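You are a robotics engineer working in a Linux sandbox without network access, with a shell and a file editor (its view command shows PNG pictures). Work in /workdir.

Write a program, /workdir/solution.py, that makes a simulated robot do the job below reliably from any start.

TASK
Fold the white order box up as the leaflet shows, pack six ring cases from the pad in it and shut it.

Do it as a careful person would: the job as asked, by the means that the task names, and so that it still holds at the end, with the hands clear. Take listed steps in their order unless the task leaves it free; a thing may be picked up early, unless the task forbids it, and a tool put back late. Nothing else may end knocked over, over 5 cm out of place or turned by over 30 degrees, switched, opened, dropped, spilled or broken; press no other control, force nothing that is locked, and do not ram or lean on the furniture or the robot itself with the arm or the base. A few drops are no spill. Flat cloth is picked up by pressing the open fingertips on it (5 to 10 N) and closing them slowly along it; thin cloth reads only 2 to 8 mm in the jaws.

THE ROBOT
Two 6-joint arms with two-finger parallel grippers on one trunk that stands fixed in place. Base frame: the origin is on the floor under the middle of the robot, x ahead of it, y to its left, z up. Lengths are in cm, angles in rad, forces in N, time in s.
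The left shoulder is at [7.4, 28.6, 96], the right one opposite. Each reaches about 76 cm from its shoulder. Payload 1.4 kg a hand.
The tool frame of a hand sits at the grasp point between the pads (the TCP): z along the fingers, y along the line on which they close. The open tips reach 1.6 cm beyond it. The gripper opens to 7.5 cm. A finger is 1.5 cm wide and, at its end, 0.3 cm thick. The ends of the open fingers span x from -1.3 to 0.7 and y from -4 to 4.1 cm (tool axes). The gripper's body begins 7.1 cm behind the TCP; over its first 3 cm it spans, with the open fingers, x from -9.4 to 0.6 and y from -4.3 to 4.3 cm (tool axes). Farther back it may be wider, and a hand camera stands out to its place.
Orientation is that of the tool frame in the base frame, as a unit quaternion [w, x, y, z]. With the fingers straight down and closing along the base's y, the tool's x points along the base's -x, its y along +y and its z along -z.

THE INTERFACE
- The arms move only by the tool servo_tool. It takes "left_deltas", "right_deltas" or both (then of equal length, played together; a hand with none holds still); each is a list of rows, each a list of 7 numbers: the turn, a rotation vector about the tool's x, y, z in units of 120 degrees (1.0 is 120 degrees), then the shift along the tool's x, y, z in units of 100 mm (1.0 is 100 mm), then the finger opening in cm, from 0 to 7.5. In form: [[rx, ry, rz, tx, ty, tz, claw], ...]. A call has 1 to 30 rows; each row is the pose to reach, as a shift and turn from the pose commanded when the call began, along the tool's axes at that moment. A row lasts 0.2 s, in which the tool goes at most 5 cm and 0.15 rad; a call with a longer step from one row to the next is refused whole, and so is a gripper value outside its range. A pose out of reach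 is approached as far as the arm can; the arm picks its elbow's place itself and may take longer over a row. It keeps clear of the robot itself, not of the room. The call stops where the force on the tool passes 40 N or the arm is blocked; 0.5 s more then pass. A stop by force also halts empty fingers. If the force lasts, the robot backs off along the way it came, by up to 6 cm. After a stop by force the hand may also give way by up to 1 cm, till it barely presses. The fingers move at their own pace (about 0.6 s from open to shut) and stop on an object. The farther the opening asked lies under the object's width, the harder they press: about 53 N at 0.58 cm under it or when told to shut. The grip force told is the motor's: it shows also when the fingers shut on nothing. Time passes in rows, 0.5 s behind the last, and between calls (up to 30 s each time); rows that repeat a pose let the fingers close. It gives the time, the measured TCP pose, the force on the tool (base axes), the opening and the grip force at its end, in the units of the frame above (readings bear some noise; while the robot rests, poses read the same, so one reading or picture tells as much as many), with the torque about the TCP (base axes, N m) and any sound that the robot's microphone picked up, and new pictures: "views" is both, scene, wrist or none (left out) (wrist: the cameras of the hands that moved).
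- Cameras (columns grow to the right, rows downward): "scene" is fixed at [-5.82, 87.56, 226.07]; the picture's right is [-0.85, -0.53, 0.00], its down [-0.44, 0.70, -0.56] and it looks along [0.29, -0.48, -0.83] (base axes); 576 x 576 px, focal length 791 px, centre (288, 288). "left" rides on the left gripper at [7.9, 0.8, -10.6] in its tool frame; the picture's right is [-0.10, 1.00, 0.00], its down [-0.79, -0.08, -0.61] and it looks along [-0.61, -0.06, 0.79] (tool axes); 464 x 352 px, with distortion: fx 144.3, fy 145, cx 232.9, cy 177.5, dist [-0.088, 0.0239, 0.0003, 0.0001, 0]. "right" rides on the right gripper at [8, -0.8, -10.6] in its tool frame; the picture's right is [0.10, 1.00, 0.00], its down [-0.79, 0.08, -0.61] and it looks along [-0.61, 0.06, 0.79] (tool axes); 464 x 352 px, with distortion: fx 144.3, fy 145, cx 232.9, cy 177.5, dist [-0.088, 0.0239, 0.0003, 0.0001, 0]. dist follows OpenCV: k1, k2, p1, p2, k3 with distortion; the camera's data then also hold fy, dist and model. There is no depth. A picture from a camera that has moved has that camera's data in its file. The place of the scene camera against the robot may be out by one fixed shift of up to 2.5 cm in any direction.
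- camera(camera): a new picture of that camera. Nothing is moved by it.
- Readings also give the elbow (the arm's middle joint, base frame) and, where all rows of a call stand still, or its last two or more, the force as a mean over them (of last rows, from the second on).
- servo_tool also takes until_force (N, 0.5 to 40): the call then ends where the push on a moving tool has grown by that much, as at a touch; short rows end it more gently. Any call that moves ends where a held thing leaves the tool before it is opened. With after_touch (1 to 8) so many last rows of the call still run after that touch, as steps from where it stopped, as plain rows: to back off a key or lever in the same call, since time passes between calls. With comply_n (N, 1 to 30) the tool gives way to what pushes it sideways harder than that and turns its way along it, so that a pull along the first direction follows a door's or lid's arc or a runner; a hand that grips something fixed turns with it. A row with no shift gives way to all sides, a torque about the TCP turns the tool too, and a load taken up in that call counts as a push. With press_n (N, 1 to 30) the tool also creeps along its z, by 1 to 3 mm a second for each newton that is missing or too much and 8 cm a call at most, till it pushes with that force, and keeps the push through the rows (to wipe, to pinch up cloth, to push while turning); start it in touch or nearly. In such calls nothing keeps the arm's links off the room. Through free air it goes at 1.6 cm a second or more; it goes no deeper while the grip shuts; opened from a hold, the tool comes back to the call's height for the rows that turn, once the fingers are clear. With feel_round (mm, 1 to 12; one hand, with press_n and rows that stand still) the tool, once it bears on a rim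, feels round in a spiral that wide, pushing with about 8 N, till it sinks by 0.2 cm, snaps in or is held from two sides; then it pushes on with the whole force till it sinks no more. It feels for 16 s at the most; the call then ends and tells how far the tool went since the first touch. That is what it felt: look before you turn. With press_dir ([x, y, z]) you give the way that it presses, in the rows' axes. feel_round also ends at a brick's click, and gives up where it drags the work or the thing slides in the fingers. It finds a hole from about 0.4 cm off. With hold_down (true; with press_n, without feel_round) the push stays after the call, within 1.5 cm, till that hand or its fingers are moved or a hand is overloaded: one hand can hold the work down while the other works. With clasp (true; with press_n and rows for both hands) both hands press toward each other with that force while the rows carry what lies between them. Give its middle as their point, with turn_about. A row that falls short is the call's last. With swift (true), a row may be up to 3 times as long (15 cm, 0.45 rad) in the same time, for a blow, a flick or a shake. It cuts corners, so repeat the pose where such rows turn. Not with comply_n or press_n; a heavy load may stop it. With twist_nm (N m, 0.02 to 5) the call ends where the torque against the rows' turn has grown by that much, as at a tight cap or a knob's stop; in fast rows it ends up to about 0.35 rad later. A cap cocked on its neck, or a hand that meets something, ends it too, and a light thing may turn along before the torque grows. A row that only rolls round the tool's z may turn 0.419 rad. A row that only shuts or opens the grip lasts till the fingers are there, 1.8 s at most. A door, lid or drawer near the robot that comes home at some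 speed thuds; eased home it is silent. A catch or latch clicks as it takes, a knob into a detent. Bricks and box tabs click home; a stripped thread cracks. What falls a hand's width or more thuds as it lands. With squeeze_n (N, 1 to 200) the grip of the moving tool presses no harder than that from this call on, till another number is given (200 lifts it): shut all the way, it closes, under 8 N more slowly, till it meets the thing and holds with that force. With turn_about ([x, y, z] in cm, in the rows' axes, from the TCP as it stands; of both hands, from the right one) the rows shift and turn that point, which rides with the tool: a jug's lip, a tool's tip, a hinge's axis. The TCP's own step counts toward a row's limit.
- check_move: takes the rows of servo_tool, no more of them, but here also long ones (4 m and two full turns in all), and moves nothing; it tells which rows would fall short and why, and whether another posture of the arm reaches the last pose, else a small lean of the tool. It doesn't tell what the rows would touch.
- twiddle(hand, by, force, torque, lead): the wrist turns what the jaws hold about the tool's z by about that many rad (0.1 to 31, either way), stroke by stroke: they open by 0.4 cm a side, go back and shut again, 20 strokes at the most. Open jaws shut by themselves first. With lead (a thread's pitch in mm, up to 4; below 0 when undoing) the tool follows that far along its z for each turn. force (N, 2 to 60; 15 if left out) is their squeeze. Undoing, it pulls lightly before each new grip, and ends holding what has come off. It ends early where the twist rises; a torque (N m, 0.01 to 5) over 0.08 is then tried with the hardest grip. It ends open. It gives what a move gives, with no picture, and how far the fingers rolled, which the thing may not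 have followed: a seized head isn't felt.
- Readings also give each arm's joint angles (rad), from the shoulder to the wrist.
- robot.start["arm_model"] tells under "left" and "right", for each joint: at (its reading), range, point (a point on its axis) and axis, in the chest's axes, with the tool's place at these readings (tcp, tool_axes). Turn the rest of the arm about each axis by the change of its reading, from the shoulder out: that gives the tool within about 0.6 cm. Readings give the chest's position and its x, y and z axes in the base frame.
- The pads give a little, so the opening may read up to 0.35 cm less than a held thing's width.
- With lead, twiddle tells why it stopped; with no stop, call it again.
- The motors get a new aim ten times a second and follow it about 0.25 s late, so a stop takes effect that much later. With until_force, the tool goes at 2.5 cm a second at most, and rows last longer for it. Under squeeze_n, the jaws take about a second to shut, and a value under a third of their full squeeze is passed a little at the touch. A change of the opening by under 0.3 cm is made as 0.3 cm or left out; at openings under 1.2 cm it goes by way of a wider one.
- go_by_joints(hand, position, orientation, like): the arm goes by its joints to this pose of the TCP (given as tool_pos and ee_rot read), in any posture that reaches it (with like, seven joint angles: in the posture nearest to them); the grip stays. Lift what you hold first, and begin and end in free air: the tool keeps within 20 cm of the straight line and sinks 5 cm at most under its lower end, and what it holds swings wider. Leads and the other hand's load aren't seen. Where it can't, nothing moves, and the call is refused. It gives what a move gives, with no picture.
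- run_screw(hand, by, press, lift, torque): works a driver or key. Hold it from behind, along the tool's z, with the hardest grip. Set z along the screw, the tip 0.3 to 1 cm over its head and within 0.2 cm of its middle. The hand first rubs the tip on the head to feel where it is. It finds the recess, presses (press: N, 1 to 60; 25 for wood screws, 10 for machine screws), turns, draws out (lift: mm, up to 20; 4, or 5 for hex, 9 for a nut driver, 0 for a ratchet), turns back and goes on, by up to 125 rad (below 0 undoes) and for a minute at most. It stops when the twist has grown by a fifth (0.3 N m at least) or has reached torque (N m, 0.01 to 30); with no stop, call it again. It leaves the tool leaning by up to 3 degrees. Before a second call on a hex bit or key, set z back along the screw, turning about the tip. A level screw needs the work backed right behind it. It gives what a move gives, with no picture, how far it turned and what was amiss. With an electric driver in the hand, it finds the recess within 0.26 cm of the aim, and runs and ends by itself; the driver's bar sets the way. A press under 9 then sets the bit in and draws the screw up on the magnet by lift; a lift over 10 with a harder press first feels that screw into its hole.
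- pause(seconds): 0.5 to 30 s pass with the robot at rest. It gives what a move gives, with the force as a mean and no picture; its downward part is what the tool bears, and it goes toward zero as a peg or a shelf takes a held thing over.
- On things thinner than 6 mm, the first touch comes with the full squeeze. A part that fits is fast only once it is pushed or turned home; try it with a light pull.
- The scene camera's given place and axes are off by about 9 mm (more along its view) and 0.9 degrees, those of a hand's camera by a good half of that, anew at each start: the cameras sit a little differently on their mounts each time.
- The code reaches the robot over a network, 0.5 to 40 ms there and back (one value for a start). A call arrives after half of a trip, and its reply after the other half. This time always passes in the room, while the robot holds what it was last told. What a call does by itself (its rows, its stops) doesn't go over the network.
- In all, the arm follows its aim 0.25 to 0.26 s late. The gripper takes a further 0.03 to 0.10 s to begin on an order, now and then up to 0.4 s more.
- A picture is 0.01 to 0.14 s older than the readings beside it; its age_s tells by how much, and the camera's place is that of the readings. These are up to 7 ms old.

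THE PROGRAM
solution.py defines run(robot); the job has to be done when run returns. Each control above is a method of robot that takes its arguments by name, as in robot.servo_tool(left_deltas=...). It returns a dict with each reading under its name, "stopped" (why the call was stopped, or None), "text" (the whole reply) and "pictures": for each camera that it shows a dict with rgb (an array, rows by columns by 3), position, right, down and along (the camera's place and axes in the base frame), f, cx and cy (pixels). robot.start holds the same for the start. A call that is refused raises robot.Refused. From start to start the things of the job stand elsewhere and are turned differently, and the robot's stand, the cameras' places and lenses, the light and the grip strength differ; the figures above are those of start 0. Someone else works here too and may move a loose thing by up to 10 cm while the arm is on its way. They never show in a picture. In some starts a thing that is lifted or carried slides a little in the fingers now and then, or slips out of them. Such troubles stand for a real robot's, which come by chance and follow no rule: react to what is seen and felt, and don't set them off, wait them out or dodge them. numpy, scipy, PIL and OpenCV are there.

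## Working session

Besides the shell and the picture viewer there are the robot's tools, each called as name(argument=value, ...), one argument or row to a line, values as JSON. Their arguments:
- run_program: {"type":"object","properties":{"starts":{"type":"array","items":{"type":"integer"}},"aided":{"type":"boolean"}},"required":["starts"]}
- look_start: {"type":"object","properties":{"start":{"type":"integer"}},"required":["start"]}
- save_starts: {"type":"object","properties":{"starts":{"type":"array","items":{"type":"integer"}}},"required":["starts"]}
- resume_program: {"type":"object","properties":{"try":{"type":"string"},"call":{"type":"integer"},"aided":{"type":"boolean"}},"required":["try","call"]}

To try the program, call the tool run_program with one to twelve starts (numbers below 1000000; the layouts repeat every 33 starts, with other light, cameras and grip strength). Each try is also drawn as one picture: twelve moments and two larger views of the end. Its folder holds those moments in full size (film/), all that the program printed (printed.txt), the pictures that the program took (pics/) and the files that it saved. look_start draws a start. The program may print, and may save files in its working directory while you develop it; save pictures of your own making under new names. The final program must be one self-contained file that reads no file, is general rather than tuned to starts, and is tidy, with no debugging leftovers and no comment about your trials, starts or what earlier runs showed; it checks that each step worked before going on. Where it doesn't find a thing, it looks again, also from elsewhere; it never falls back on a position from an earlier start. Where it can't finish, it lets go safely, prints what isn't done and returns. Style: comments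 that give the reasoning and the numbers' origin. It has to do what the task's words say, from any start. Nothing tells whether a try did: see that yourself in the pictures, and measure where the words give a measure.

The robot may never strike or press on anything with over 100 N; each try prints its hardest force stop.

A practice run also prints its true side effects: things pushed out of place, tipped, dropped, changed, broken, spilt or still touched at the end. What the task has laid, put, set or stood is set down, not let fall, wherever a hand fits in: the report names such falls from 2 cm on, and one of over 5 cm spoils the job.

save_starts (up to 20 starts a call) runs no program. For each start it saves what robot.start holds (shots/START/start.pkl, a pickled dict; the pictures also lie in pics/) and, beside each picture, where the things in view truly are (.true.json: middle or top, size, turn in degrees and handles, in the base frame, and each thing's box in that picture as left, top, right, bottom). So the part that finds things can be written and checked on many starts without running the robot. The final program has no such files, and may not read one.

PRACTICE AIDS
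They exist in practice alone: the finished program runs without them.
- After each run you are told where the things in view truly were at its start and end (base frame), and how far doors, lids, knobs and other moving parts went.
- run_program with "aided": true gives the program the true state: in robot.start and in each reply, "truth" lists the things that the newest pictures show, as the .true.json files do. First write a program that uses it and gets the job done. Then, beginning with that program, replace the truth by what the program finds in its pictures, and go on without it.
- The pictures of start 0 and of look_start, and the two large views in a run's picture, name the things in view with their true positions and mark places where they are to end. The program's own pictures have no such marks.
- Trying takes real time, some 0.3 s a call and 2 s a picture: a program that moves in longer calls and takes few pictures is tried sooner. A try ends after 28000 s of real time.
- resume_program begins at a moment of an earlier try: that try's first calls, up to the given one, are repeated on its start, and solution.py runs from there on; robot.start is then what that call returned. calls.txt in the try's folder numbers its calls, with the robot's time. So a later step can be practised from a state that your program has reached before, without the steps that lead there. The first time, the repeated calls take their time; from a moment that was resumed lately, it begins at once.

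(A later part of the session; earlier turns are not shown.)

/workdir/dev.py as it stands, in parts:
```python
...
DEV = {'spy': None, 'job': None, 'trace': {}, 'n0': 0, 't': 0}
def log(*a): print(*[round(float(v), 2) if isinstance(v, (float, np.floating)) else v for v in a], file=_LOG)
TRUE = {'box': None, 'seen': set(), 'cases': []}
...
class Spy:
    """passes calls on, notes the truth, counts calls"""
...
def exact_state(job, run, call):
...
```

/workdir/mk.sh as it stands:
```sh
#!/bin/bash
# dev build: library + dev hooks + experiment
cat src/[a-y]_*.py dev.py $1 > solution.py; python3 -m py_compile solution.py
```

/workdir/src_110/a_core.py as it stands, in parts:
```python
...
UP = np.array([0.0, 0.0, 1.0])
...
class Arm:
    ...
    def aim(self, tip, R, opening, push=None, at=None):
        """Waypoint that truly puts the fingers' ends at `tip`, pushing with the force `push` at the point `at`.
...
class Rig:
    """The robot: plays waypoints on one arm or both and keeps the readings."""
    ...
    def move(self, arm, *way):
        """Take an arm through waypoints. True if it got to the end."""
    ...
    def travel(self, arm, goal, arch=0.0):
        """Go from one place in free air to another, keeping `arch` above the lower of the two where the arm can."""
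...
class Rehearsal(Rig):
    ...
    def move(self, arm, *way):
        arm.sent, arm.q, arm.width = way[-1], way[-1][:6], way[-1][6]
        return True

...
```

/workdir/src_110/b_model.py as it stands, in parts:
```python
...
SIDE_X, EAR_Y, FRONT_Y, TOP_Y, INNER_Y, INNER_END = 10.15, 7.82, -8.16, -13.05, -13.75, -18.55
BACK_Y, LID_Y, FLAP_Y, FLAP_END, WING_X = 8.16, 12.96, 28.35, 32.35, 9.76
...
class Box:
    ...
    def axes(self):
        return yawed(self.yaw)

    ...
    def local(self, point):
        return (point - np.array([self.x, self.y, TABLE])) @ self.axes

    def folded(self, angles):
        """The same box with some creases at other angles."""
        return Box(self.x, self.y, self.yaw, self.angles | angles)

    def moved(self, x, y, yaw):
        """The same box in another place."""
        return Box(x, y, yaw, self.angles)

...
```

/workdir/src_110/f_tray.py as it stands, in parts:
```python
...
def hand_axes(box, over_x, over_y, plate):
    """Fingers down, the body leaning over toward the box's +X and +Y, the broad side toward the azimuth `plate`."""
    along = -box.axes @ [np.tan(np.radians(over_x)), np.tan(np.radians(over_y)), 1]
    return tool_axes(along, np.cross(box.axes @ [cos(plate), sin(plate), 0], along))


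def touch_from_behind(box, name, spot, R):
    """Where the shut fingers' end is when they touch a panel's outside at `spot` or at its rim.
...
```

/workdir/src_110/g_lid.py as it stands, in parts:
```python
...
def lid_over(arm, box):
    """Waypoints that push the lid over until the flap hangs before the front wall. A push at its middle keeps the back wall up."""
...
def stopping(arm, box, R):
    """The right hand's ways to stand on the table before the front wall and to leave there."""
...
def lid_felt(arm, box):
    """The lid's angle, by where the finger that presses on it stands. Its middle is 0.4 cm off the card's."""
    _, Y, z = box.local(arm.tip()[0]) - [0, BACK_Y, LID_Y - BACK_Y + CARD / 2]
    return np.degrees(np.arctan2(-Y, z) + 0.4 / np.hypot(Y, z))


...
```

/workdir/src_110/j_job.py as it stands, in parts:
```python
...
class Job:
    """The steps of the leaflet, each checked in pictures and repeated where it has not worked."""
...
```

View /workdir/runs/110_start188/film.png

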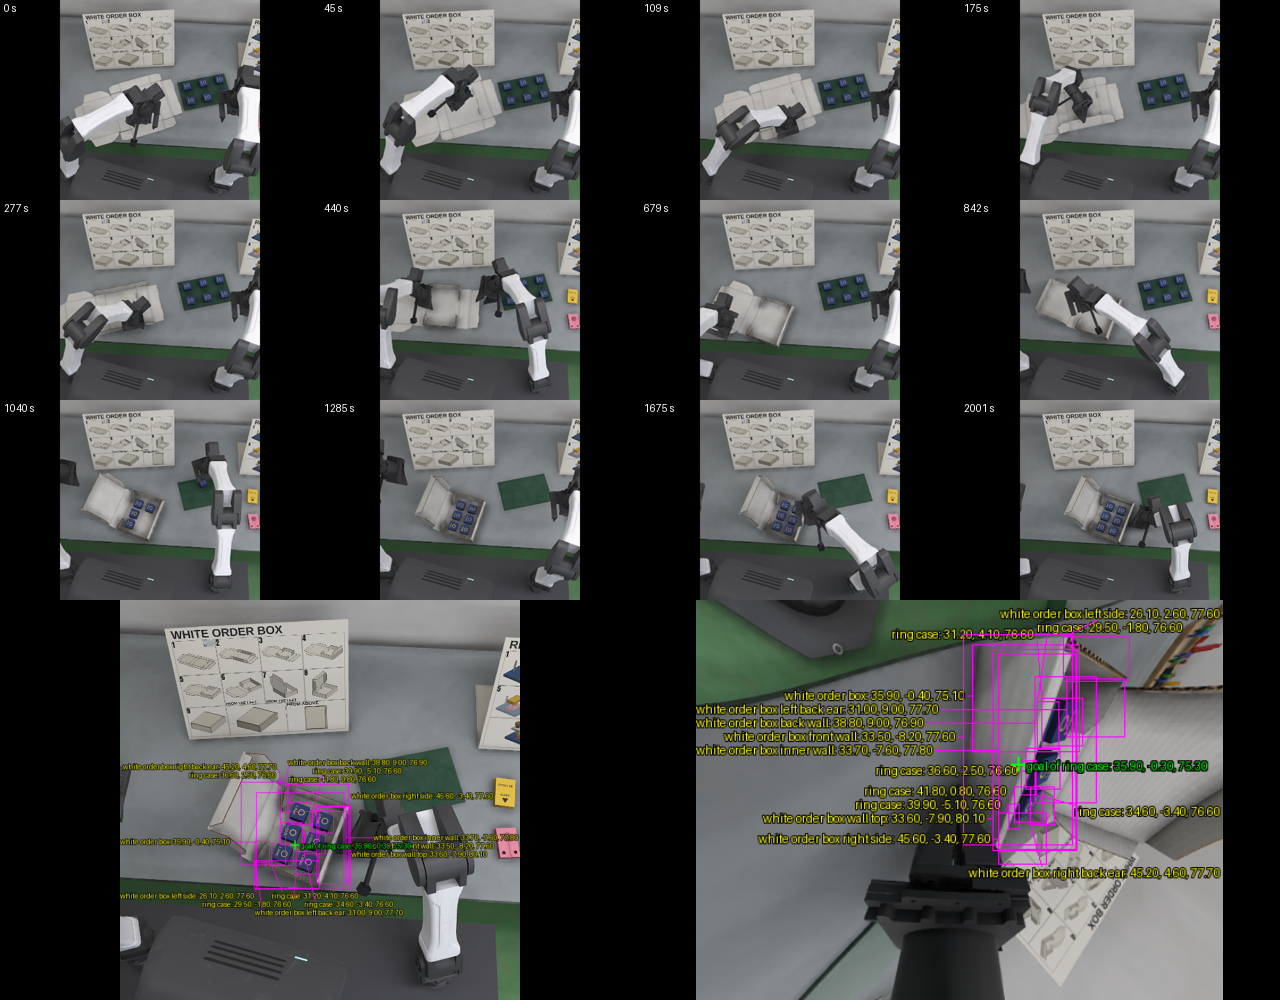

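```bash
cd /workdir && ls runs/110_start193 runs/110_start193/film; sed -n 826,832p runs/110_start193/calls.txt | cut -c1-300; grep -n -E "^(FLAP|LID|BACK|FRONT|SIDE|WING|CARD|SPRUNG)" src/b_model.py; sed -n 1,400p src/a_core.py | grep -n -E "def |class " 
```

```text
runs/110_start193:
calls.txt
film
film.png
kept.pkl
log.txt
pics
printed.txt
solution.py
states.pkl

runs/110_start193/film:
00_0s.png
01_48s.png
02_104s.png
03_169s.png
04_278s.png
05_435s.png
06_667s.png
07_825s.png
08_1021s.png
09_1265s.png
10_1672s.png
11_2002s.png
826 1222.4 s servo_tool
827 1223.5 s servo_tool
828 1224.7 s servo_tool
829 1225.8 s servo_tool
830 1227.0 s servo_tool
831 1228.1 s servo_tool
832 1229.3 s servo_tool
7:CARD = 0.3
8:SIDE_X, EAR_Y, FRONT_Y, TOP_Y, INNER_Y, INNER_END = 10.15, 7.82, -8.16, -13.05, -13.75, -18.55
9:BACK_Y, LID_Y, FLAP_Y, FLAP_END, WING_X = 8.16, 12.96, 28.35, 32.35, 9.76
10:SIDE_WIDTH, WING_WIDTH = 4.93, 4.14
51:SIDES, FRONT_EARS, BACK_EARS, WINGS = ([f'left {part}', f'right {part}']
55:SPRUNG_OPEN = {'back wall': 48, 'lid': 46, 'lid flap': 58}
28:class Trouble(Exception):
32:class OutOfReach(Trouble):
36:def need(found, what):
43:def sin(degrees):
47:def cos(degrees):
51:def unit(v):
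55:def turn(vector):
59:def turn_of(R):
63:def yawed(degrees):
67:def wrapped(degrees):
71:def tool_axes(along, closing):
80:class Arm:
91:    def __init__(self, name, start):
102:    def read(self, reply):
110:    def forward(self, q):
116:        def link(angle):
133:    def inverse(self, p, R):
154:    def slack(self, waypoint):
159:    def facing(self, point, pitch=0.0):
163:    def tip(self, q=None):
168:    def aim(self, tip, R, opening, push=None, at=None):
184:class Rig:
187:    def __init__(self, robot):
195:    def take(self, reply):
203:    def rows_between(arm, a, b):
212:    def rows(arm, way):
219:    def clear(self, arm, way):
226:    def steps(self, arm, way):
229:    def move(self, arm, *way):
249:    def after_stop(self, arm):
259:    def fly(self, arm, *way):
274:    def travel(self, arm, goal, arch=0.0):
283:    def rise(self, arm):
291:    def park(self, *arms):
299:    def first_clear(self, arm, ways):
303:    def view(self, arm=None):
314:class Rehearsal(Rig):
320:    def __init__(self, rig, margin):
327:    def clear(self, arm, way):
330:    def move(self, arm, *way):
```

```bash
cd /workdir && cat src/a_core.py | sed -n 60,420p
```

```text
    return Rotation.from_matrix(R).as_rotvec()


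def yawed(degrees):
    return turn(np.radians(degrees) * UP)


def wrapped(degrees):
    return (degrees + 180) % 360 - 180


def tool_axes(along, closing):
    """Orientation with the fingers pointing `along` and closing as nearly along `closing` as they can."""
    z = unit(along)
    y = unit(closing - z * (z @ closing))
    return np.column_stack([np.cross(y, z), y, z])


# ---------------------------------------------------------------------------------------------- arms

class Arm:
    """Closed-form model of one arm (lengths from robot.start["arm_model"]) and its calibration.

    A waypoint is an array of the six joint angles, as the motors read them, and the finger opening.
    """
    LOW = np.array([-2.583, -1.536, 0.45, -1.536, 0.035, -2.059])     # the elbow is kept off full stretch
    HIGH = np.array([3.019, 2.059, 3.054, 1.536, 3.107, 2.059])
    STIFFNESS = np.array([7500, 7500, 7500, 1000, 1000, 1000.0])      # N cm per rad, measured by pressing
    UPPER, FORE, BEND = 26.4, 25.23, 0.2402
    PARK = np.array([-0.3, 0.05, 1.7, 1.3, np.pi / 2, -0.3, OPEN])    # high up, and out of the other arm's way

    def __init__(self, name, start):
        self.name = name
        self.side = 1 if name == 'right' else -1
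        self.root = np.array([6.0, -30.0 * self.side, 96.0])
        self.offsets = np.zeros(6)              # true joint angles less the readings
        self.shift = np.zeros(3)                # true place of the arm less the nominal one
        self.mount = np.zeros(6)                # turn and shift of the camera on its mount, in tool axes
        self.read(start)
        self.sent = np.r_[self.q, min(OPEN, self.width)]      # the waypoint that the robot aims at
        self.lost = False                       # whether a stop has left that aim in doubt

    def read(self, reply):
        self.q = np.delete(reply[self.name + '_joint angles'], 2)     # the third reading is a dummy
        self.width = reply[self.name + '_gripper_width']
        self.grip = reply[self.name + '_grasp_force']
        self.force = np.array(reply[self.name + '_ft_force'])
        w, x, y, z = reply[self.name + '_ee_rot']
        self.reading = np.array(reply[self.name + '_tool_pos']), Rotation.from_quat([x, y, z, w]).as_matrix()

    def forward(self, q):
        """Nominal TCP position, tool axes and Jacobian at joint angles q."""
        azimuth = self.side * q[0]
        out = np.array([np.cos(azimuth), np.sin(azimuth), 0])
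        across = np.cross(UP, out)

        def link(angle):
            return out * np.sin(angle) + UP * np.cos(angle)

        shoulder = self.root + 2 * out
        elbow = shoulder + self.UPPER * link(q[1])
        wrist = elbow + self.FORE * link(q[1] + q[2] - self.BEND)
        stem = link(q[1] + q[2] + q[3])
        centre = wrist + 7.4 * stem
        x0 = np.cross(across, stem)
        swing = self.side * (np.pi / 2 - q[4])
        z = stem * np.cos(swing) + across * np.sin(swing)
        x = x0 * np.cos(self.side * q[5]) + np.cross(z, x0) * np.sin(self.side * q[5])
        p = centre + 4.4 * x + 16.64 * z
        axes = np.array([self.side * UP, across, across, across, self.side * x0, self.side * z])
        points = np.array([self.root, shoulder, elbow, wrist, centre, centre])
        return p, np.column_stack([x, np.cross(z, x), z]), np.c_[np.cross(axes, p - points), axes].T

    def inverse(self, p, R):
        """Nominal joint angles for a TCP pose; NaN where the pose is too far."""
        centre = p - 4.4 * R[:, 0] - 16.64 * R[:, 2] - self.root
        azimuth = np.arctan2(centre[1], centre[0])
        out = np.array([np.cos(azimuth), np.sin(azimuth), 0])
        across = np.cross(UP, out)
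        z = R[:, 2]
        pitch = np.arctan2(z @ out, z[2]) % (2 * np.pi)
        stem = out * np.sin(pitch) + UP * np.cos(pitch)
        wrist = centre - 7.4 * stem
        r, h = wrist @ out - 2, wrist[2]
        c = (r * r + h * h - self.UPPER ** 2 - self.FORE ** 2) / (2 * self.UPPER * self.FORE)
        if abs(c) > 1:
            return np.full(6, np.nan)
        fold = np.arccos(c)
        raised = np.arctan2(r, h) - np.arctan2(self.FORE * np.sin(fold), self.UPPER + self.FORE * c)
        x0 = np.cross(across, stem)
        return np.array([self.side * azimuth, raised, fold + self.BEND, pitch - raised - fold - self.BEND,
                         np.pi / 2 - self.side * np.arcsin(np.clip(z @ across, -1, 1)),
                         self.side * np.arctan2(R[:, 0] @ np.cross(z, x0), R[:, 0] @ x0)])

    def slack(self, waypoint):
        """How far (rad) a waypoint keeps off the joints' limits, as read and in truth; below 0 it is out of reach."""
        q = np.array([waypoint[:6], waypoint[:6] + self.offsets])
        return -1.0 if np.isnan(q).any() else min((q - self.LOW).min(), (self.HIGH - q).min())

    def facing(self, point, pitch=0.0):
        """Tool axes for an unbent wrist at this point, the fingers pitched outward from straight down."""
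        return yawed(np.degrees(np.arctan2(*(point - self.root)[1::-1]))) @ turn([0, -np.radians(pitch), 0]) @ DOWN

    def tip(self, q=None):
        """True middle between the fingers' ends, and true tool axes."""
        p, R, _ = self.forward((self.q if q is None else q[:6]) + self.offsets)
        return p + self.shift + R @ TIP, R

    def aim(self, tip, R, opening, push=None, at=None):
        """Waypoint that truly puts the fingers' ends at `tip`, pushing with the force `push` at the point `at`.

        The joints are springs, so a force is made by commanding each joint past its place by torque / stiffness.
        Its angles are NaN where the pose is too far, the wrist would be at its stop or the hand would lie on the table.
        """
        p = tip - R @ TIP
        q = self.inverse(p - self.shift, R)
        if not (abs(q[3]) < np.pi / 2 and tip[2] + (BULK @ R[2]).min() > TABLE + 0.5):
            q = np.full(6, np.nan)
        elif push is not None:
            lever = (tip if at is None else at) - p
            q = q + self.forward(q)[2].T @ np.r_[push, np.cross(lever, push)] / self.STIFFNESS
        return np.r_[q - self.offsets, opening]


class Rig:
    """The robot: plays waypoints on one arm or both and keeps the readings."""

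    def __init__(self, robot):
        self.robot = robot
        self.left, self.right = self.arms = [Arm(name, robot.start) for name in ('left', 'right')]
        self.reply = robot.start
        self.clicks = 0                         # how many the microphone has heard
        self.edge = None                        # x of the table's near edge
        self.nearest = 29.5                     # at a smaller x a hand meets the robot's trunk

    def take(self, reply):
        self.reply = reply
        self.clicks += 'click' in reply['text']
        for arm in self.arms:
            arm.read(reply)
        return reply

    @staticmethod
    def rows_between(arm, a, b):
        """Rows needed from waypoint a to b: a row may go 5 cm and 0.15 rad."""
        steps = np.linspace(a[:6], b[:6], 5)
        poses = [arm.forward(q)[:2] for q in steps]
        pace = max(max(np.linalg.norm(p1 - p0) / 4.6, np.linalg.norm(turn_of(R0.T @ R1)) / 0.14)
                   for (p0, R0), (p1, R1) in zip(poses, poses[1:]))
        return max(1, int(np.ceil(4 * pace)))

    @staticmethod
    def rows(arm, way):
        """Waypoints as the robot takes them: turns and shifts from its present aim, in the tool's axes."""
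        p0, R0, _ = arm.forward(arm.sent)
        poses = [arm.forward(w) for w in way]
        return {arm.name + '_deltas': [[*(turn_of(R0.T @ R) / np.radians(120)).tolist(), *(R0.T @ (p - p0) / 10).tolist(),
                                        float(np.clip(w[6], 0, OPEN))] for w, (p, R, _) in zip(way, poses)]}

    def clear(self, arm, way):
        """Whether an arm can take these waypoints without meeting its limits, the trunk or the other arm."""
        if min(map(arm.slack, way)) < 0.02:
            return False
        some = list(np.linspace(arm.sent, way[0], 4)[1:-1]) + [way[i] for i in np.linspace(0, len(way) - 1, 12).astype(int)]
        return 'fall short' not in self.robot.check_move(**self.rows(arm, some))['text']

    def steps(self, arm, way):
        return [w for a, b in zip([arm.sent, *way], way) for w in np.linspace(a, b, self.rows_between(arm, a, b) + 1)[1:]]

    def move(self, arm, *way):
        """Take an arm through waypoints. True if it got to the end."""
        need(min(map(arm.slack, way)) > -0.03, f'a pose of the {arm.name} hand')
        steps, slides = self.steps(arm, way), 0
        while steps:
            part, steps = steps[:30], steps[30:]
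            reply = self.take(self.robot.servo_tool(**self.rows(arm, part)))
            arm.sent = part[-1]
            # A wrist that was pressed past its range falls short in the first row alone, which does no harm.
            if reply['stopped'] or re.search(r'out of reach(?![^\n(]*row 1 \()', reply['text']):
                log('   STOP', why(self))
                self.after_stop(arm)
                slides += 1
                if 'left the tool' not in str(reply['stopped']) or slides > 15:
                    return False
                # Card that slides between the fingers ends a call as if it were lost. Here it is meant to slide.
                row = int(re.search(r'stopped in row (\d+)', reply['text'])[1])
                steps = self.steps(arm, part[row - 1:] + steps)
        return True

    def after_stop(self, arm):
        """After a stop both arms aim at about where they are. The other one may have been pressing, and does so again."""
        other = self.left if arm is self.right else self.right
        aim = other.sent
        for each in self.arms:
            each.sent, each.lost = np.r_[each.q, each.sent[6]], True
        if abs(aim - other.sent).max() > 0.05:
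            self.take(self.robot.servo_tool(**self.rows(other, self.steps(other, [aim]))))
            other.sent = aim

    def fly(self, arm, *way):
        """A move that ends in free air. Rows are relative, so an aim that is in doubt is set anew there."""
        self.move(arm, *way)
        if arm.lost or abs(arm.q - way[-1][:6]).max() > 0.05:
            p, R, _ = arm.forward(way[-1])
            x, y, z, w = Rotation.from_matrix(R).as_quat()
            try:
                self.take(self.robot.go_by_joints(hand=arm.name, position=p.tolist(), orientation=[w, x, y, z],
                                                  like=np.insert(way[-1][:6], 2, 0).tolist()))
            except self.robot.Refused as refusal:
                log('   REFUSED', str(refusal)[:200])
                raise OutOfReach(f'a pose of the {arm.name} hand is out of reach') from refusal
            log('   resync', arm.name, (arm.q - way[-1][:6]).round(3), self.reply['t'])
            arm.sent, arm.lost = np.r_[way[-1][:6], arm.sent[6]], False

    def travel(self, arm, goal, arch=0.0):
        """Go from one place in free air to another, keeping `arch` above the lower of the two where the arm can."""
        lowest, way = min(arm.tip(arm.sent)[0][2], arm.tip(goal)[0][2]) + arch, []
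        for w in np.linspace(arm.sent, goal, 2 + self.rows_between(arm, arm.sent, goal) // (1 if arch else 4))[1:-1]:
            tip, R = arm.tip(w)
            raised = (arm.aim(tip + share * max(0, lowest - tip[2]) * UP, R, w[6]) for share in (1, 0.7, 0.4))
            way += [next((option for option in raised if arm.slack(option) > 0), w)]
        self.fly(arm, *way, goal)

    def rise(self, arm):
        """Go straight up, to above the raised lid if the arm can."""
        tip, R = arm.tip(arm.sent)
        way = [arm.aim(tip + z * UP, R, arm.sent[6]) for z in np.arange(3, TABLE + 25 - tip[2], 3)]
        way = list(takewhile(lambda w: arm.slack(w) > 0, way))
        if way:
            self.move(arm, *way)

    def park(self, *arms):
        for arm in arms:
            if abs(arm.PARK - arm.sent).max() > 0.01:
                if max(0.1, arm.sent[6]) < arm.width < 1.5:       # a step that was broken off has left card in the jaws
                    self.move(arm, *[np.r_[arm.q, 3]] * 4)
                self.rise(arm)
                self.travel(arm, arm.PARK)

    def first_clear(self, arm, ways):
        """The first of some lists of waypoints that the arm can take, or None."""
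        return next((way for way in ways if self.clear(arm, way)), None)

    def view(self, arm=None):
        """A new picture from an arm's camera, or else from the scene camera."""
        for _ in range(8 if arm else 0):        # the soft arm swings on after a move, and a picture is a little old
            before = arm.q
            self.take(self.robot.pause(seconds=0.5))
            if abs(arm.q - before).max() < 0.004:
                break
        name = arm.name if arm else 'scene'
        return View(self.robot.camera(camera=name)['pictures'][name], arm)


class Rehearsal(Rig):
    """Stands in for the rig, so that a step's own checks tell whether it could be done. Nothing moves.

    The margin, 0 to 1, narrows the joints' ranges and the table, for a place that the box will only get near.
    """

    def __init__(self, rig, margin):
        self.rig, self.edge, self.nearest, self.clicks = rig, rig.edge + margin, rig.nearest + margin, rig.clicks
        self.left, self.right = self.arms = [copy.copy(arm) for arm in rig.arms]
        for arm in self.arms:
            arm.LOW, arm.HIGH = Arm.LOW + 0.04 * margin, Arm.HIGH - 0.04 * margin
            arm.LOW[2] += 0.16 * margin         # near full stretch a centimetre takes this much of the elbow's range

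    def clear(self, arm, way):
        return min(map(arm.slack, way)) > 0.02 and self.rig.clear(getattr(self.rig, arm.name), way)

    def move(self, arm, *way):
        arm.sent, arm.q, arm.width = way[-1], way[-1][:6], way[-1][6]
        return True

    fly = travel = move
```

```bash
cd /workdir && cat > exp49.py <<'EOF'


def trial(rig, box, dY, dz, r=3.0, push=2.4):
    left, right = rig.arms
    flap, over, lowered = 66, lid_over(left, box), partial(pushing_lid, left, box)
    R = hand_axes(box, 0, -40, 0)
    stop, aside = stopping(right, box, R)
    def note(tag, want=None):
        T = TRUE['box']
        log(tag, 'felt %.0f' % lid_felt(left, slid), 'bw %.0f l %.0f lf %.0f' % tuple(T.angles[n] for n in ('back wall', 'lid', 'lid flap')), 'tip', slid.local(right.tip()[0]).round(1), 'want', want if want is None else slid.local(right.tip(want)[0]).round(1), 'mv', slid.local(T.at(0, 0))[:2].round(1))
    def at(lid, angle, p, off=0):
        shape = slid.folded({'back wall': 90, 'lid': lid, 'lid flap': angle})
        tip, _, normal = touch_from_behind(shape, 'lid flap', (-2, FLAP_Y + r), R)
        return right.aim(tip - off * normal + dY * box.axes[:, 1] + dz * UP, R, 0, p * normal)
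    if not DEV.get('there'):
        rig.travel(right, stop[0]); rig.move(right, *stop[1:])
        rig.travel(left, over[0]); rig.move(left, *np.repeat(over[1:], 3, 0))
        DEV['there'] = box.moved(*box.at(0, min(0, box.local(right.tip()[0])[1] - FRONT_Y + 0.45))[:2], box.yaw)
        slid = DEV['there']; note('over')
        rig.move(right, *np.repeat(aside, 3, 0))
    slid = DEV['there']
    log('TRIAL', dY, dz, r, push)
    lid = lid_felt(left, slid)
    rig.move(right, *[at(lid, flap, 0, 2.5)] * 4); note('off', at(lid, flap, 0, 2.5))
    sweep = np.linspace([flap, 0], [116, push], 7)
    for part in (sweep[:4], sweep[4:]):
        rig.move(right, *np.repeat([at(lid, a, p) for a, p in part], 3, 0)); note('sweep', at(lid, part[-1][0], 0))
    for lid in np.arange(67, 78, 2.5):
        f = min(lid_felt(left, slid) + 3.5, 79)
        rig.move(right, *[at(f, 116, push)] * 3)
        rig.move(left, *lowered((lid, 9, np.interp(lid, [65, 81], [2, 4]))) * 3)
        note('down %.0f' % lid, at(f, 116, 0))
    rig.move(left, *np.repeat(lowered((70, 9, 2), (65, 9, 1.5), (60, 9, 1.5)), 3, 0)); note('up')
    rig.move(right, *np.repeat([at(62, 100, 0), at(62, 80, 0), at(62, 66, 0, 2.5)], 3, 0))
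    rig.move(left, *np.repeat(lowered((62, 9, 2), (65, 9, 2)), 3, 0))


def run(robot):
    job = Job(Rig(Spy(robot))); rig = job.rig
    exact_state(job, '103_start151', 689)
    trial(rig, job.box, 0, 0)
    trial(rig, job.box, -0.8, 0)
    trial(rig, job.box, 0, -0.7)
    trial(rig, job.box, 0, 0, 2.2)
EOF
./mk.sh exp49.py
```

```text
(no output)
```

resume_program(
  try="runs/103_start151",
  call=689,
  aided=true,
)

```text
start 151: the program ran to its end; ended at 1110 s after 70 calls; force stops 0; side effects: order box lid is still touched; picture: runs/111_start151/film.png
truly, at the start (base frame, cm): white order box middle [38.9, 27.6, 75.1], turned -16.0 degrees; ring case middle [42.6, -25.0, 76.9], turned 162.0 degrees; white order box inside top [38.9, 27.7, 75.3], turned -16.0 degrees; ring case middle [39.4, -6.5, 76.9], turned 161.0 degrees; ring case middle [44.9, -16.8, 76.9], turned 170.0 degrees; ring case middle [34.9, -22.9, 76.9], turned 169.0 degrees; ring case middle [37.2, -14.7, 76.9], turned 166.0 degrees; ring case middle [47.1, -8.6, 76.9], turned 168.0 degrees; white order box inner wall middle [34.3, 12.1, 75.1], turned to 0.0 degrees (shut 90.0, open 0.0); white order box wall top middle [35.1, 14.7, 75.1], turned to -0.0 degrees (shut 90.0, open 0.0); white order box front wall middle [35.9, 17.4, 75.1], turned to -0.0 degrees (shut 90.0, open 0.0); white order box left front ear middle [23.8, 20.8, 75.1], turned to -0.0 degrees (shut 90.0, open 0.0); white order box right front ear middle [47.9, 13.7, 75.1], turned to -0.0 degrees (shut 90.0, open 0.0); pad middle [41.0, -15.7, 75.3], turned 165.0 degrees; pink mould half middle [32.5, -40.0, 75.8], turned -84.0 degrees; white order box left side middle [26.8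, 31.1, 75.1], turned to 0.0 degrees (shut 90.0, open 0.0)
truly, at the end (base frame, cm): white order box middle [38.0, 11.8, 75.1], turned -11.0 degrees; ring case middle [43.8, 14.0, 76.6], turned 169.0 degrees; white order box inside top [38.1, 12.0, 75.3], turned -11.0 degrees; ring case middle [38.3, 14.9, 76.6], turned 169.0 degrees; ring case middle [33.1, 16.1, 76.6], turned 168.0 degrees; ring case middle [43.0, 7.4, 76.6], turned 168.0 degrees; ring case middle [37.3, 8.8, 76.6], turned 169.0 degrees; ring case middle [31.7, 9.7, 76.6], turned 169.0 degrees; white order box lid middle [38.3, 13.1, 82.5], turned to 75.6 degrees (shut 90.0, open 0.0); white order box lid flap middle [36.6, 4.6, 83.5], turned to 63.0 degrees (shut 90.0, open 0.0); white order box wall top middle [36.5, 4.1, 80.1], turned to 78.4 degrees (shut 90.0, open 0.0); white order box left lid wing middle [28.5, 14.1, 80.8], turned to 88.7 degrees (shut 90.0, open 0.0); white order box inner wall middle [36.6, 4.5, 77.8], turned to 100.6 degrees (shut 90.0, open 0.0); white order box front wall middle [36.4, 3.8, 77.6], turned to 89.5 degrees (shut 90.0, open 0.0); white order box left side middle [28.0, 13.8, 77.6], turned to 88.7 degrees (shut 90.0, open 0.0); white order box left front ear middle [29.4, 5.6, 77.7], turned to 89.6 degrees (shut 90.0, open 0.0)
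truly, parts that move: white order box inner wall turns from 90 (shut) to 0 (open) degrees: 0 at the start, 0 to 100.6 on the way, 100.6 at the end; white order box wall top turns from 90 (shut) to 0 (open) degrees: -0 at the start, -0 to 78.6 on the way, 78.4 at the end; white order box front wall turns from 90 (shut) to 0 (open) degrees: -0 at the start, -0 to 89.5 on the way, 89.5 at the end; white order box left front ear turns from 90 (shut) to 0 (open) degrees: -0 at the start, -0 to 89.6 on the way, 89.6 at the end; white order box right front ear turns from 90 (shut) to 0 (open) degrees: -0 at the start, -0 to -0 on the way, -0 at the end; white order box left side turns from 90 (shut) to 0 (open) degrees: 0 at the start, 0 to 88.9 on the way, 88.7 at the end; white order box lid flap turns from 90 (shut) to 0 (open) degrees: 70.8 at the start, 57.3 to 114 on the way, 63 at the end; white order box lid turns from 90 (shut) to 0 (open) degrees: 0.1 at the start, 0.1 to 84.1 on the way, 75.6 at the end
```

```bash
cd /workdir; cat runs/111_start151/log.txt | cut -c1-150
```

```text
over felt 62 bw 91 l 62 lf 71 tip [-0.2 -8.6 -0.2] want None mv [ 0.1 -0.2]
TRIAL 0 0 3.0 2.4
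off felt 63 bw 91 l 62 lf 71 tip [-2.  -9.5 11.9] want [-2.  -9.5 12.2] mv [ 0.1 -0.2]
sweep felt 63 bw 91 l 62 lf 86 tip [-2.2 -7.3  9.3] want [-2.  -7.1  9.4] mv [ 0.1 -0.3]
sweep felt 63 bw 91 l 62 lf 109 tip [-2.  -6.   9.3] want [-2. -6.  9.] mv [ 0.1 -0.2]
down 67 felt 64 bw 89 l 65 lf 112 tip [-1.9 -5.9  8.9] want [-2.  -6.2  8.1] mv [ 0.1 -0.2]
down 70 felt 66 bw 89 l 68 lf 114 tip [-1.9 -5.9  8.6] want [-2.  -6.2  7.9] mv [ 0.1 -0.2]
down 72 felt 68 bw 89 l 70 lf 114 tip [-1.9 -6.   8. ] want [-2.  -6.4  7.3] mv [ 0.1 -0.2]
down 74 felt 72 bw 87 l 76 lf 109 tip [-2.  -6.2  7.2] want [-2.  -6.5  6.7] mv [ 0.1 -0.2]
down 77 felt 75 bw 86 l 81 lf 105 tip [-1.9 -6.1  6.5] want [-2.  -6.5  5.8] mv [0.  0.1]
up felt 62 bw 85 l 72 lf 87 tip [-1.7 -5.9  6.6] want None mv [0.  0.7]
TRIAL -0.8 0 3.0 2.4
off felt 65 bw 87 l 72 lf 57 tip [ -2.  -10.5  11.3] want [ -2.  -10.6  11.6] mv [0.  0.7]
sweep felt 65 bw 87 l 72 lf 57 tip [-1.9 -7.8  9.1] want [-2.  -8.   8.9] mv [0.  0.7]
sweep felt 65 bw 87 l 72 lf 68 tip [-1.9 -6.4  9.2] want [-2.  -6.9  8.5] mv [0.  0.7]
down 67 felt 67 bw 86 l 74 lf 72 tip [-1.8 -6.2  8.9] want [-2.  -7.1  7.6] mv [0.  0.7]
down 70 felt 70 bw 86 l 77 lf 72 tip [-1.7 -6.2  8.5] want [-2.  -7.2  7.1] mv [0.  0.7]
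down 72 felt 73 bw 87 l 80 lf 72 tip [-1.7 -6.2  7.8] want [-2.  -7.3  6.3] mv [0.  0.8]
down 74 felt 76 bw 86 l 82 lf 68 tip [-1.6 -6.1  7.1] want [-2.  -7.4  5.5] mv [0.1 1. ]
down 77 felt 78 bw 86 l 84 lf 61 tip [-1.6 -6.   6.7] want [-2.  -7.4  4.9] mv [0.1 1.2]
up felt 63 bw 87 l 84 lf 61 tip [-1.6 -6.   6.6] want None mv [0.1 1.2]
TRIAL 0 -0.7 3.0 2.4
off felt 66 bw 86 l 74 lf 62 tip [ -1.8 -10.2  10.9] want [-2.  -9.9 10.6] mv [0.1 1.2]
sweep felt 66 bw 86 l 74 lf 62 tip [-2.  -7.3  8.1] want [-2.  -7.3  7.9] mv [0.1 1.2]
sweep felt 66 bw 86 l 75 lf 78 tip [-2.  -5.8  8.1] want [-2.  -6.2  7.6] mv [0.1 1.2]
down 67 felt 67 bw 86 l 76 lf 79 tip [-1.8 -5.5  7.8] want [-2.  -6.3  6.7] mv [0.2 1.5]
down 70 felt 70 bw 86 l 78 lf 74 tip [-1.7 -5.4  7.6] want [-2.  -6.4  6.4] mv [0.3 1.6]
down 72 felt 72 bw 86 l 80 lf 74 tip [-1.6 -5.4  7. ] want [-2.  -6.5  5.6] mv [0.2 1.8]
down 74 felt 72 bw 86 l 80 lf 74 tip [-1.7 -5.4  7. ] want [-2.  -6.5  5.2] mv [0.2 1.8]
down 77 felt 72 bw 86 l 80 lf 74 tip [-1.7 -5.4  7. ] want [-2.  -6.5  5.1] mv [0.2 1.8]
up felt 62 bw 86 l 80 lf 74 tip [-1.7 -5.3  7.1] want None mv [0.2 1.8]
TRIAL 0 0 2.2 2.4
off felt 64 bw 86 l 74 lf 72 tip [-2.1 -9.3 11.7] want [-2.  -9.1 12.2] mv [0.2 1.8]
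sweep felt 64 bw 86 l 74 lf 72 tip [-2.2 -6.8  9.8] want [-2.  -6.9  9.7] mv [0.2 1.8]
sweep felt 64 bw 86 l 74 lf 72 tip [-2.  -5.3 10.2] want [-2.  -6.1  9.4] mv [0.2 1.8]
down 67 felt 67 bw 86 l 76 lf 72 tip [-1.7 -5.2  9.7] want [-2.  -6.3  8.5] mv [0.2 1.8]
down 70 felt 70 bw 86 l 78 lf 72 tip [-1.7 -5.3  9.1] want [-2.  -6.5  7.9] mv [0.2 1.8]
down 72 felt 72 bw 86 l 80 lf 72 tip [-1.7 -5.5  8.4] want [-2.  -6.6  7. ] mv [0.2 1.8]
down 74 felt 76 bw 86 l 81 lf 68 tip [-1.7 -5.4  7.8] want [-2.  -6.7  6.5] mv [0.2 1.8]
down 77 felt 78 bw 86 l 82 lf 63 tip [-1.6 -5.5  7.1] want [-2.  -6.8  5.7] mv [0.2 1.8]
up felt 62 bw 86 l 81 lf 63 tip [-1.6 -5.5  7.1] want None mv [0.2 1.8]
```

```bash
cd /workdir && for d in runs/110_* runs/103_*; do echo -n "$(basename $d): "; grep -v resync $d/log.txt | awk '/^#[0-9]+\/[0-9]+s [a-z_]+/{s=$2} /STOP/{ if ($0 ~ /force on the tool/) printf "%s:F ", s; else if ($0 ~ /blocked/) printf "%s:B ", s; else if ($0 ~ /out of reach/) printf "%s:R ", s}' | cut -c1-170; echo; done; sed -n '/^def fold_ear(/,/^def raise_front/p' src/f_tray.py
```

```text
110_start169: overbend:B overbend:B overbend:B 

110_start172: lift:F overbend:B overbend:B press_tabs:R 

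110_start174: overbend:B overbend:B overbend:B 

110_start177: lift:F lift:F overbend:B overbend:B overbend:B overbend:B 

110_start178: lift:F overbend:B lift:F overbend:B 

110_start181: carry:F overbend:B overbend:B lift:F overbend:B 

110_start183: lift:F overbend:B overbend:B 

110_start185: lift:F 

110_start188: lift:F overbend:B raise_back:F set_case:R 

110_start189: overbend:B 

110_start191: overbend:B overbend:B fold_ear:F lift:F overbend:B 

110_start193: overbend:B start_lid:F 

103_start134: overbend:B overbend:B press_tabs:F lift:F overbend:F overbend:B 

103_start137: overbend:B overbend:B press_tabs:R press_tabs:R overbend:B 

103_start146: overbend:B lift:F overbend:B 

103_start147: lift:F lift:F overbend:B 

103_start151: overbend:B lift:F overbend:B 

103_start153: overbend:B overbend:F overbend:B 

103_start154: lift:F overbend:B overbend:B fold_ear:F lift:F overbend:B set_case:R 

103_start156: lift:F fold_ear:F overbend:B 

103_start159: lift:B fold_ear:B fold_ear:B 

103_start162: overbend:B overbend:B lock_front:F 

103_start163: overbend:B 

103_start164: lift:F overbend:B 

def fold_ear(rig, box, name):
    """Push an ear round with the shut fingertips, far past square since it springs back.

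    The hand leans out past the ear's end, to push low and far from the crease. A push on the top edge would
    bend the side wall in past upright, and the ear's lower corner would jam on the floor.
    """
    arm, top = (rig.left, 165) if name in BACK_EARS else (rig.right, 150)
    side, _, _, outline = PANELS[name]
    start, standing, signs = box.angles[name], box.angles[side], np.sign(outline[0])
    spot = signs * [SIDE_X + 1.8, EAR_Y + 3.6]
    angles = np.r_[np.arange(start - 20, top, 8), [top] * 10, np.linspace(top, 0.6 * top - 15, 6)]
    sides = standing + np.interp(angles, np.array([0, 20, 90, 150]) + start / 4, [0, 8, 4, -6])

    def way(R):
        tips, pushes = [], []
        for angle, upright in zip(angles, sides):
            tip, touching, normal = touch_from_behind(box.folded({name: angle, side: upright}), name, spot, R)
            moment = np.interp(angle - start, [-1, 0, 20, 150 - start], [0, 2, 6, 10])
            tips += [tip]
            pushes += [normal * moment / max(2.5, abs(touching[1]) - EAR_Y)]
        return ([arm.aim(tips[0] * [1, 1, 0] + (TABLE + z) * UP, R, 0) for z in (10, 6)] +
                [arm.aim(tip, R, 0, push) for tip, push in zip(tips, pushes)] +
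                [arm.aim(tips[-1] * [1, 1, 0] + (TABLE + z) * UP, R, 0) for z in (6, 10)])

    s = signs[1]
    if signs[0] > 0:                            # here the hand leans across the ear, and other leans ride up on its top
        options = (-30, 40, 35), (-30, 30, 35), (-40, 40, 35), (-20, 40, 35), (-50, 40, 35)
    else:
        options = product((0, 10, -10), (40, 30, 20), (60, 90, 45))
    ways = (way(hand_axes(box, x, y * s, plate * s)) for x, y, plate in options)
    first, *rest = need(rig.first_clear(arm, ways), f'the {name}')
    report('hand', rig, box, arm, first)
    rig.travel(arm, first)
    rig.move(arm, *rest) or rig.rise(arm)
    box.angles[name] = 0.565 * top


def fold_ears(rig, box, names):
    with holding_floor(rig, rig.right if names[0] in BACK_EARS else rig.left, box):
        for name in names:
            fold_ear(rig, box, name)


def front_way(rig, box, poses, places):
    """Waypoints at the front wall, for the first of the right hand's places and slants that has them all in reach."""
    for along, slant in places:
        c = Crease(rig.right, box, 'front wall', -1, along, slant)
        if rig.clear(c.arm, poses(c)):
            return c, poses(c)
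    raise OutOfReach('the front wall is out of reach')


def bent_of(box):
    """The angle between the front wall and the inner wall. The strip between them is too narrow to tell its own."""
    return box.angles['wall top'] + box.angles['inner wall']


def raise_front(rig, box):
```

```bash
cd /workdir && for d in runs/110_*; do echo -n "$(basename $d): "; grep -v resync $d/log.txt | awk '/^#[0-9]+\/[0-9]+s [a-z_]+/{s=$2; if (s!="pick_case" && s!="set_case") printf "%s ", substr(s,1,2) substr(s,length(s)-1)} /DONE/{printf "| "}' | cut -c1-230; echo; done; grep -h -A1 "start_lid" runs/110_*/log.txt | grep -o -E "bw=[^ ]* l=[^ ]*" | tr '\n' ';'
```

```text
110_start169: | cary lift cary lift cary ovnd ovnd lift ovnd | lift foar foar foar foar | stnd stnd rant lont prbs lont prbs | cary lift stnd beap roto roto roto ovnd ovnd | cary stid rack | | shid | 

110_start172: | lift ovnd ovnd lift lift lift lift ovnd ovnd | lift foar foar foar cary foar foar | stnd stnd rant lont prbs lont prbs | cary lift stnd beap roto roto ovnd ovnd | cary stid rack | | shid | 

110_start174: | cary lift lift cary lift cary ovnd ovnd lift ovnd ovnd | lift foar foar foar cary foar foar | stnd stnd rant lont prbs | cary cary lift lift lift lift lift stnd beap roto cary roto roto roto cary ovnd ovnd ovnd | cary stid rack 

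110_start177: | cary lift lift cary cary ovnd lift lift lift lift ovnd ovnd ovnd cary ovnd | lift foar foar foar foar | stnd stnd rant lont prbs | cary lift lift stnd beap roto roto ovnd ovnd | cary stid rack | | shid | 

110_start178: | cary lift lift cary lift lift cary ovnd ovnd ovnd lift ovnd | lift cary lift lift foar foar foar foar | stnd stnd rant lont prbs | cary lift stnd beap roto roto ovnd ovnd | cary cary cary stid rack | | shid | 

110_start181: | cary lift lift cary cary ovnd ovnd lift ovnd ovnd | lift cary lift lift foar foar foar foar | stnd stnd rant lont prbs lont prbs | cary lift stnd beap roto roto ovnd ovnd | cary stid rack | | shid | 

110_start183: | lift ovnd lift cary lift lift lift ovnd ovnd | lift foar foar foar foar | stnd stnd rant lont prbs | cary lift lift stnd beap roto roto ovnd ovnd | cary stid rack | | shid | 

110_start185: | cary lift lift cary lift lift cary ovnd lift ovnd | lift foar foar foar foar | stnd stnd rant lont prbs | cary lift stnd beap roto roto ovnd ovnd | stid rack | | shid | 

110_start188: | cary lift lift cary ovnd lift lift ovnd | lift cary lift foar foar foar foar | stnd stnd rant lont prbs | cary lift stnd beap roto roto ovnd ovnd | cary cary stid rack foar rack | | shid shid shid shid shid shid shid shid shid s

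110_start189: | cary lift cary ovnd lift ovnd | lift foar foar foar foar | stnd stnd rant lont prbs | cary lift stnd beap roto cary roto roto cary ovnd ovnd | stid rack | | shid | 

110_start191: | cary lift lift cary lift lift cary ovnd lift lift ovnd ovnd | lift foar foar foar foar foar | stnd stnd rant lont prbs lont prbs lont prbs | lift lift stnd beap roto roto ovnd ovnd | cary stid rack | | shid shid shid shid shid s

110_start193: | cary lift lift cary ovnd lift ovnd | lift foar foar foar foar | stnd stnd rant lont prbs lont prbs lont prbs lont prbs | cary lift stnd beap roto roto roto ovnd ovnd | cary stid rack | | shid shid shid shid shid shid shid 

bw=9 l=-1;bw=9 l=-1;bw=9 l=-2;bw=14 l=1;
```

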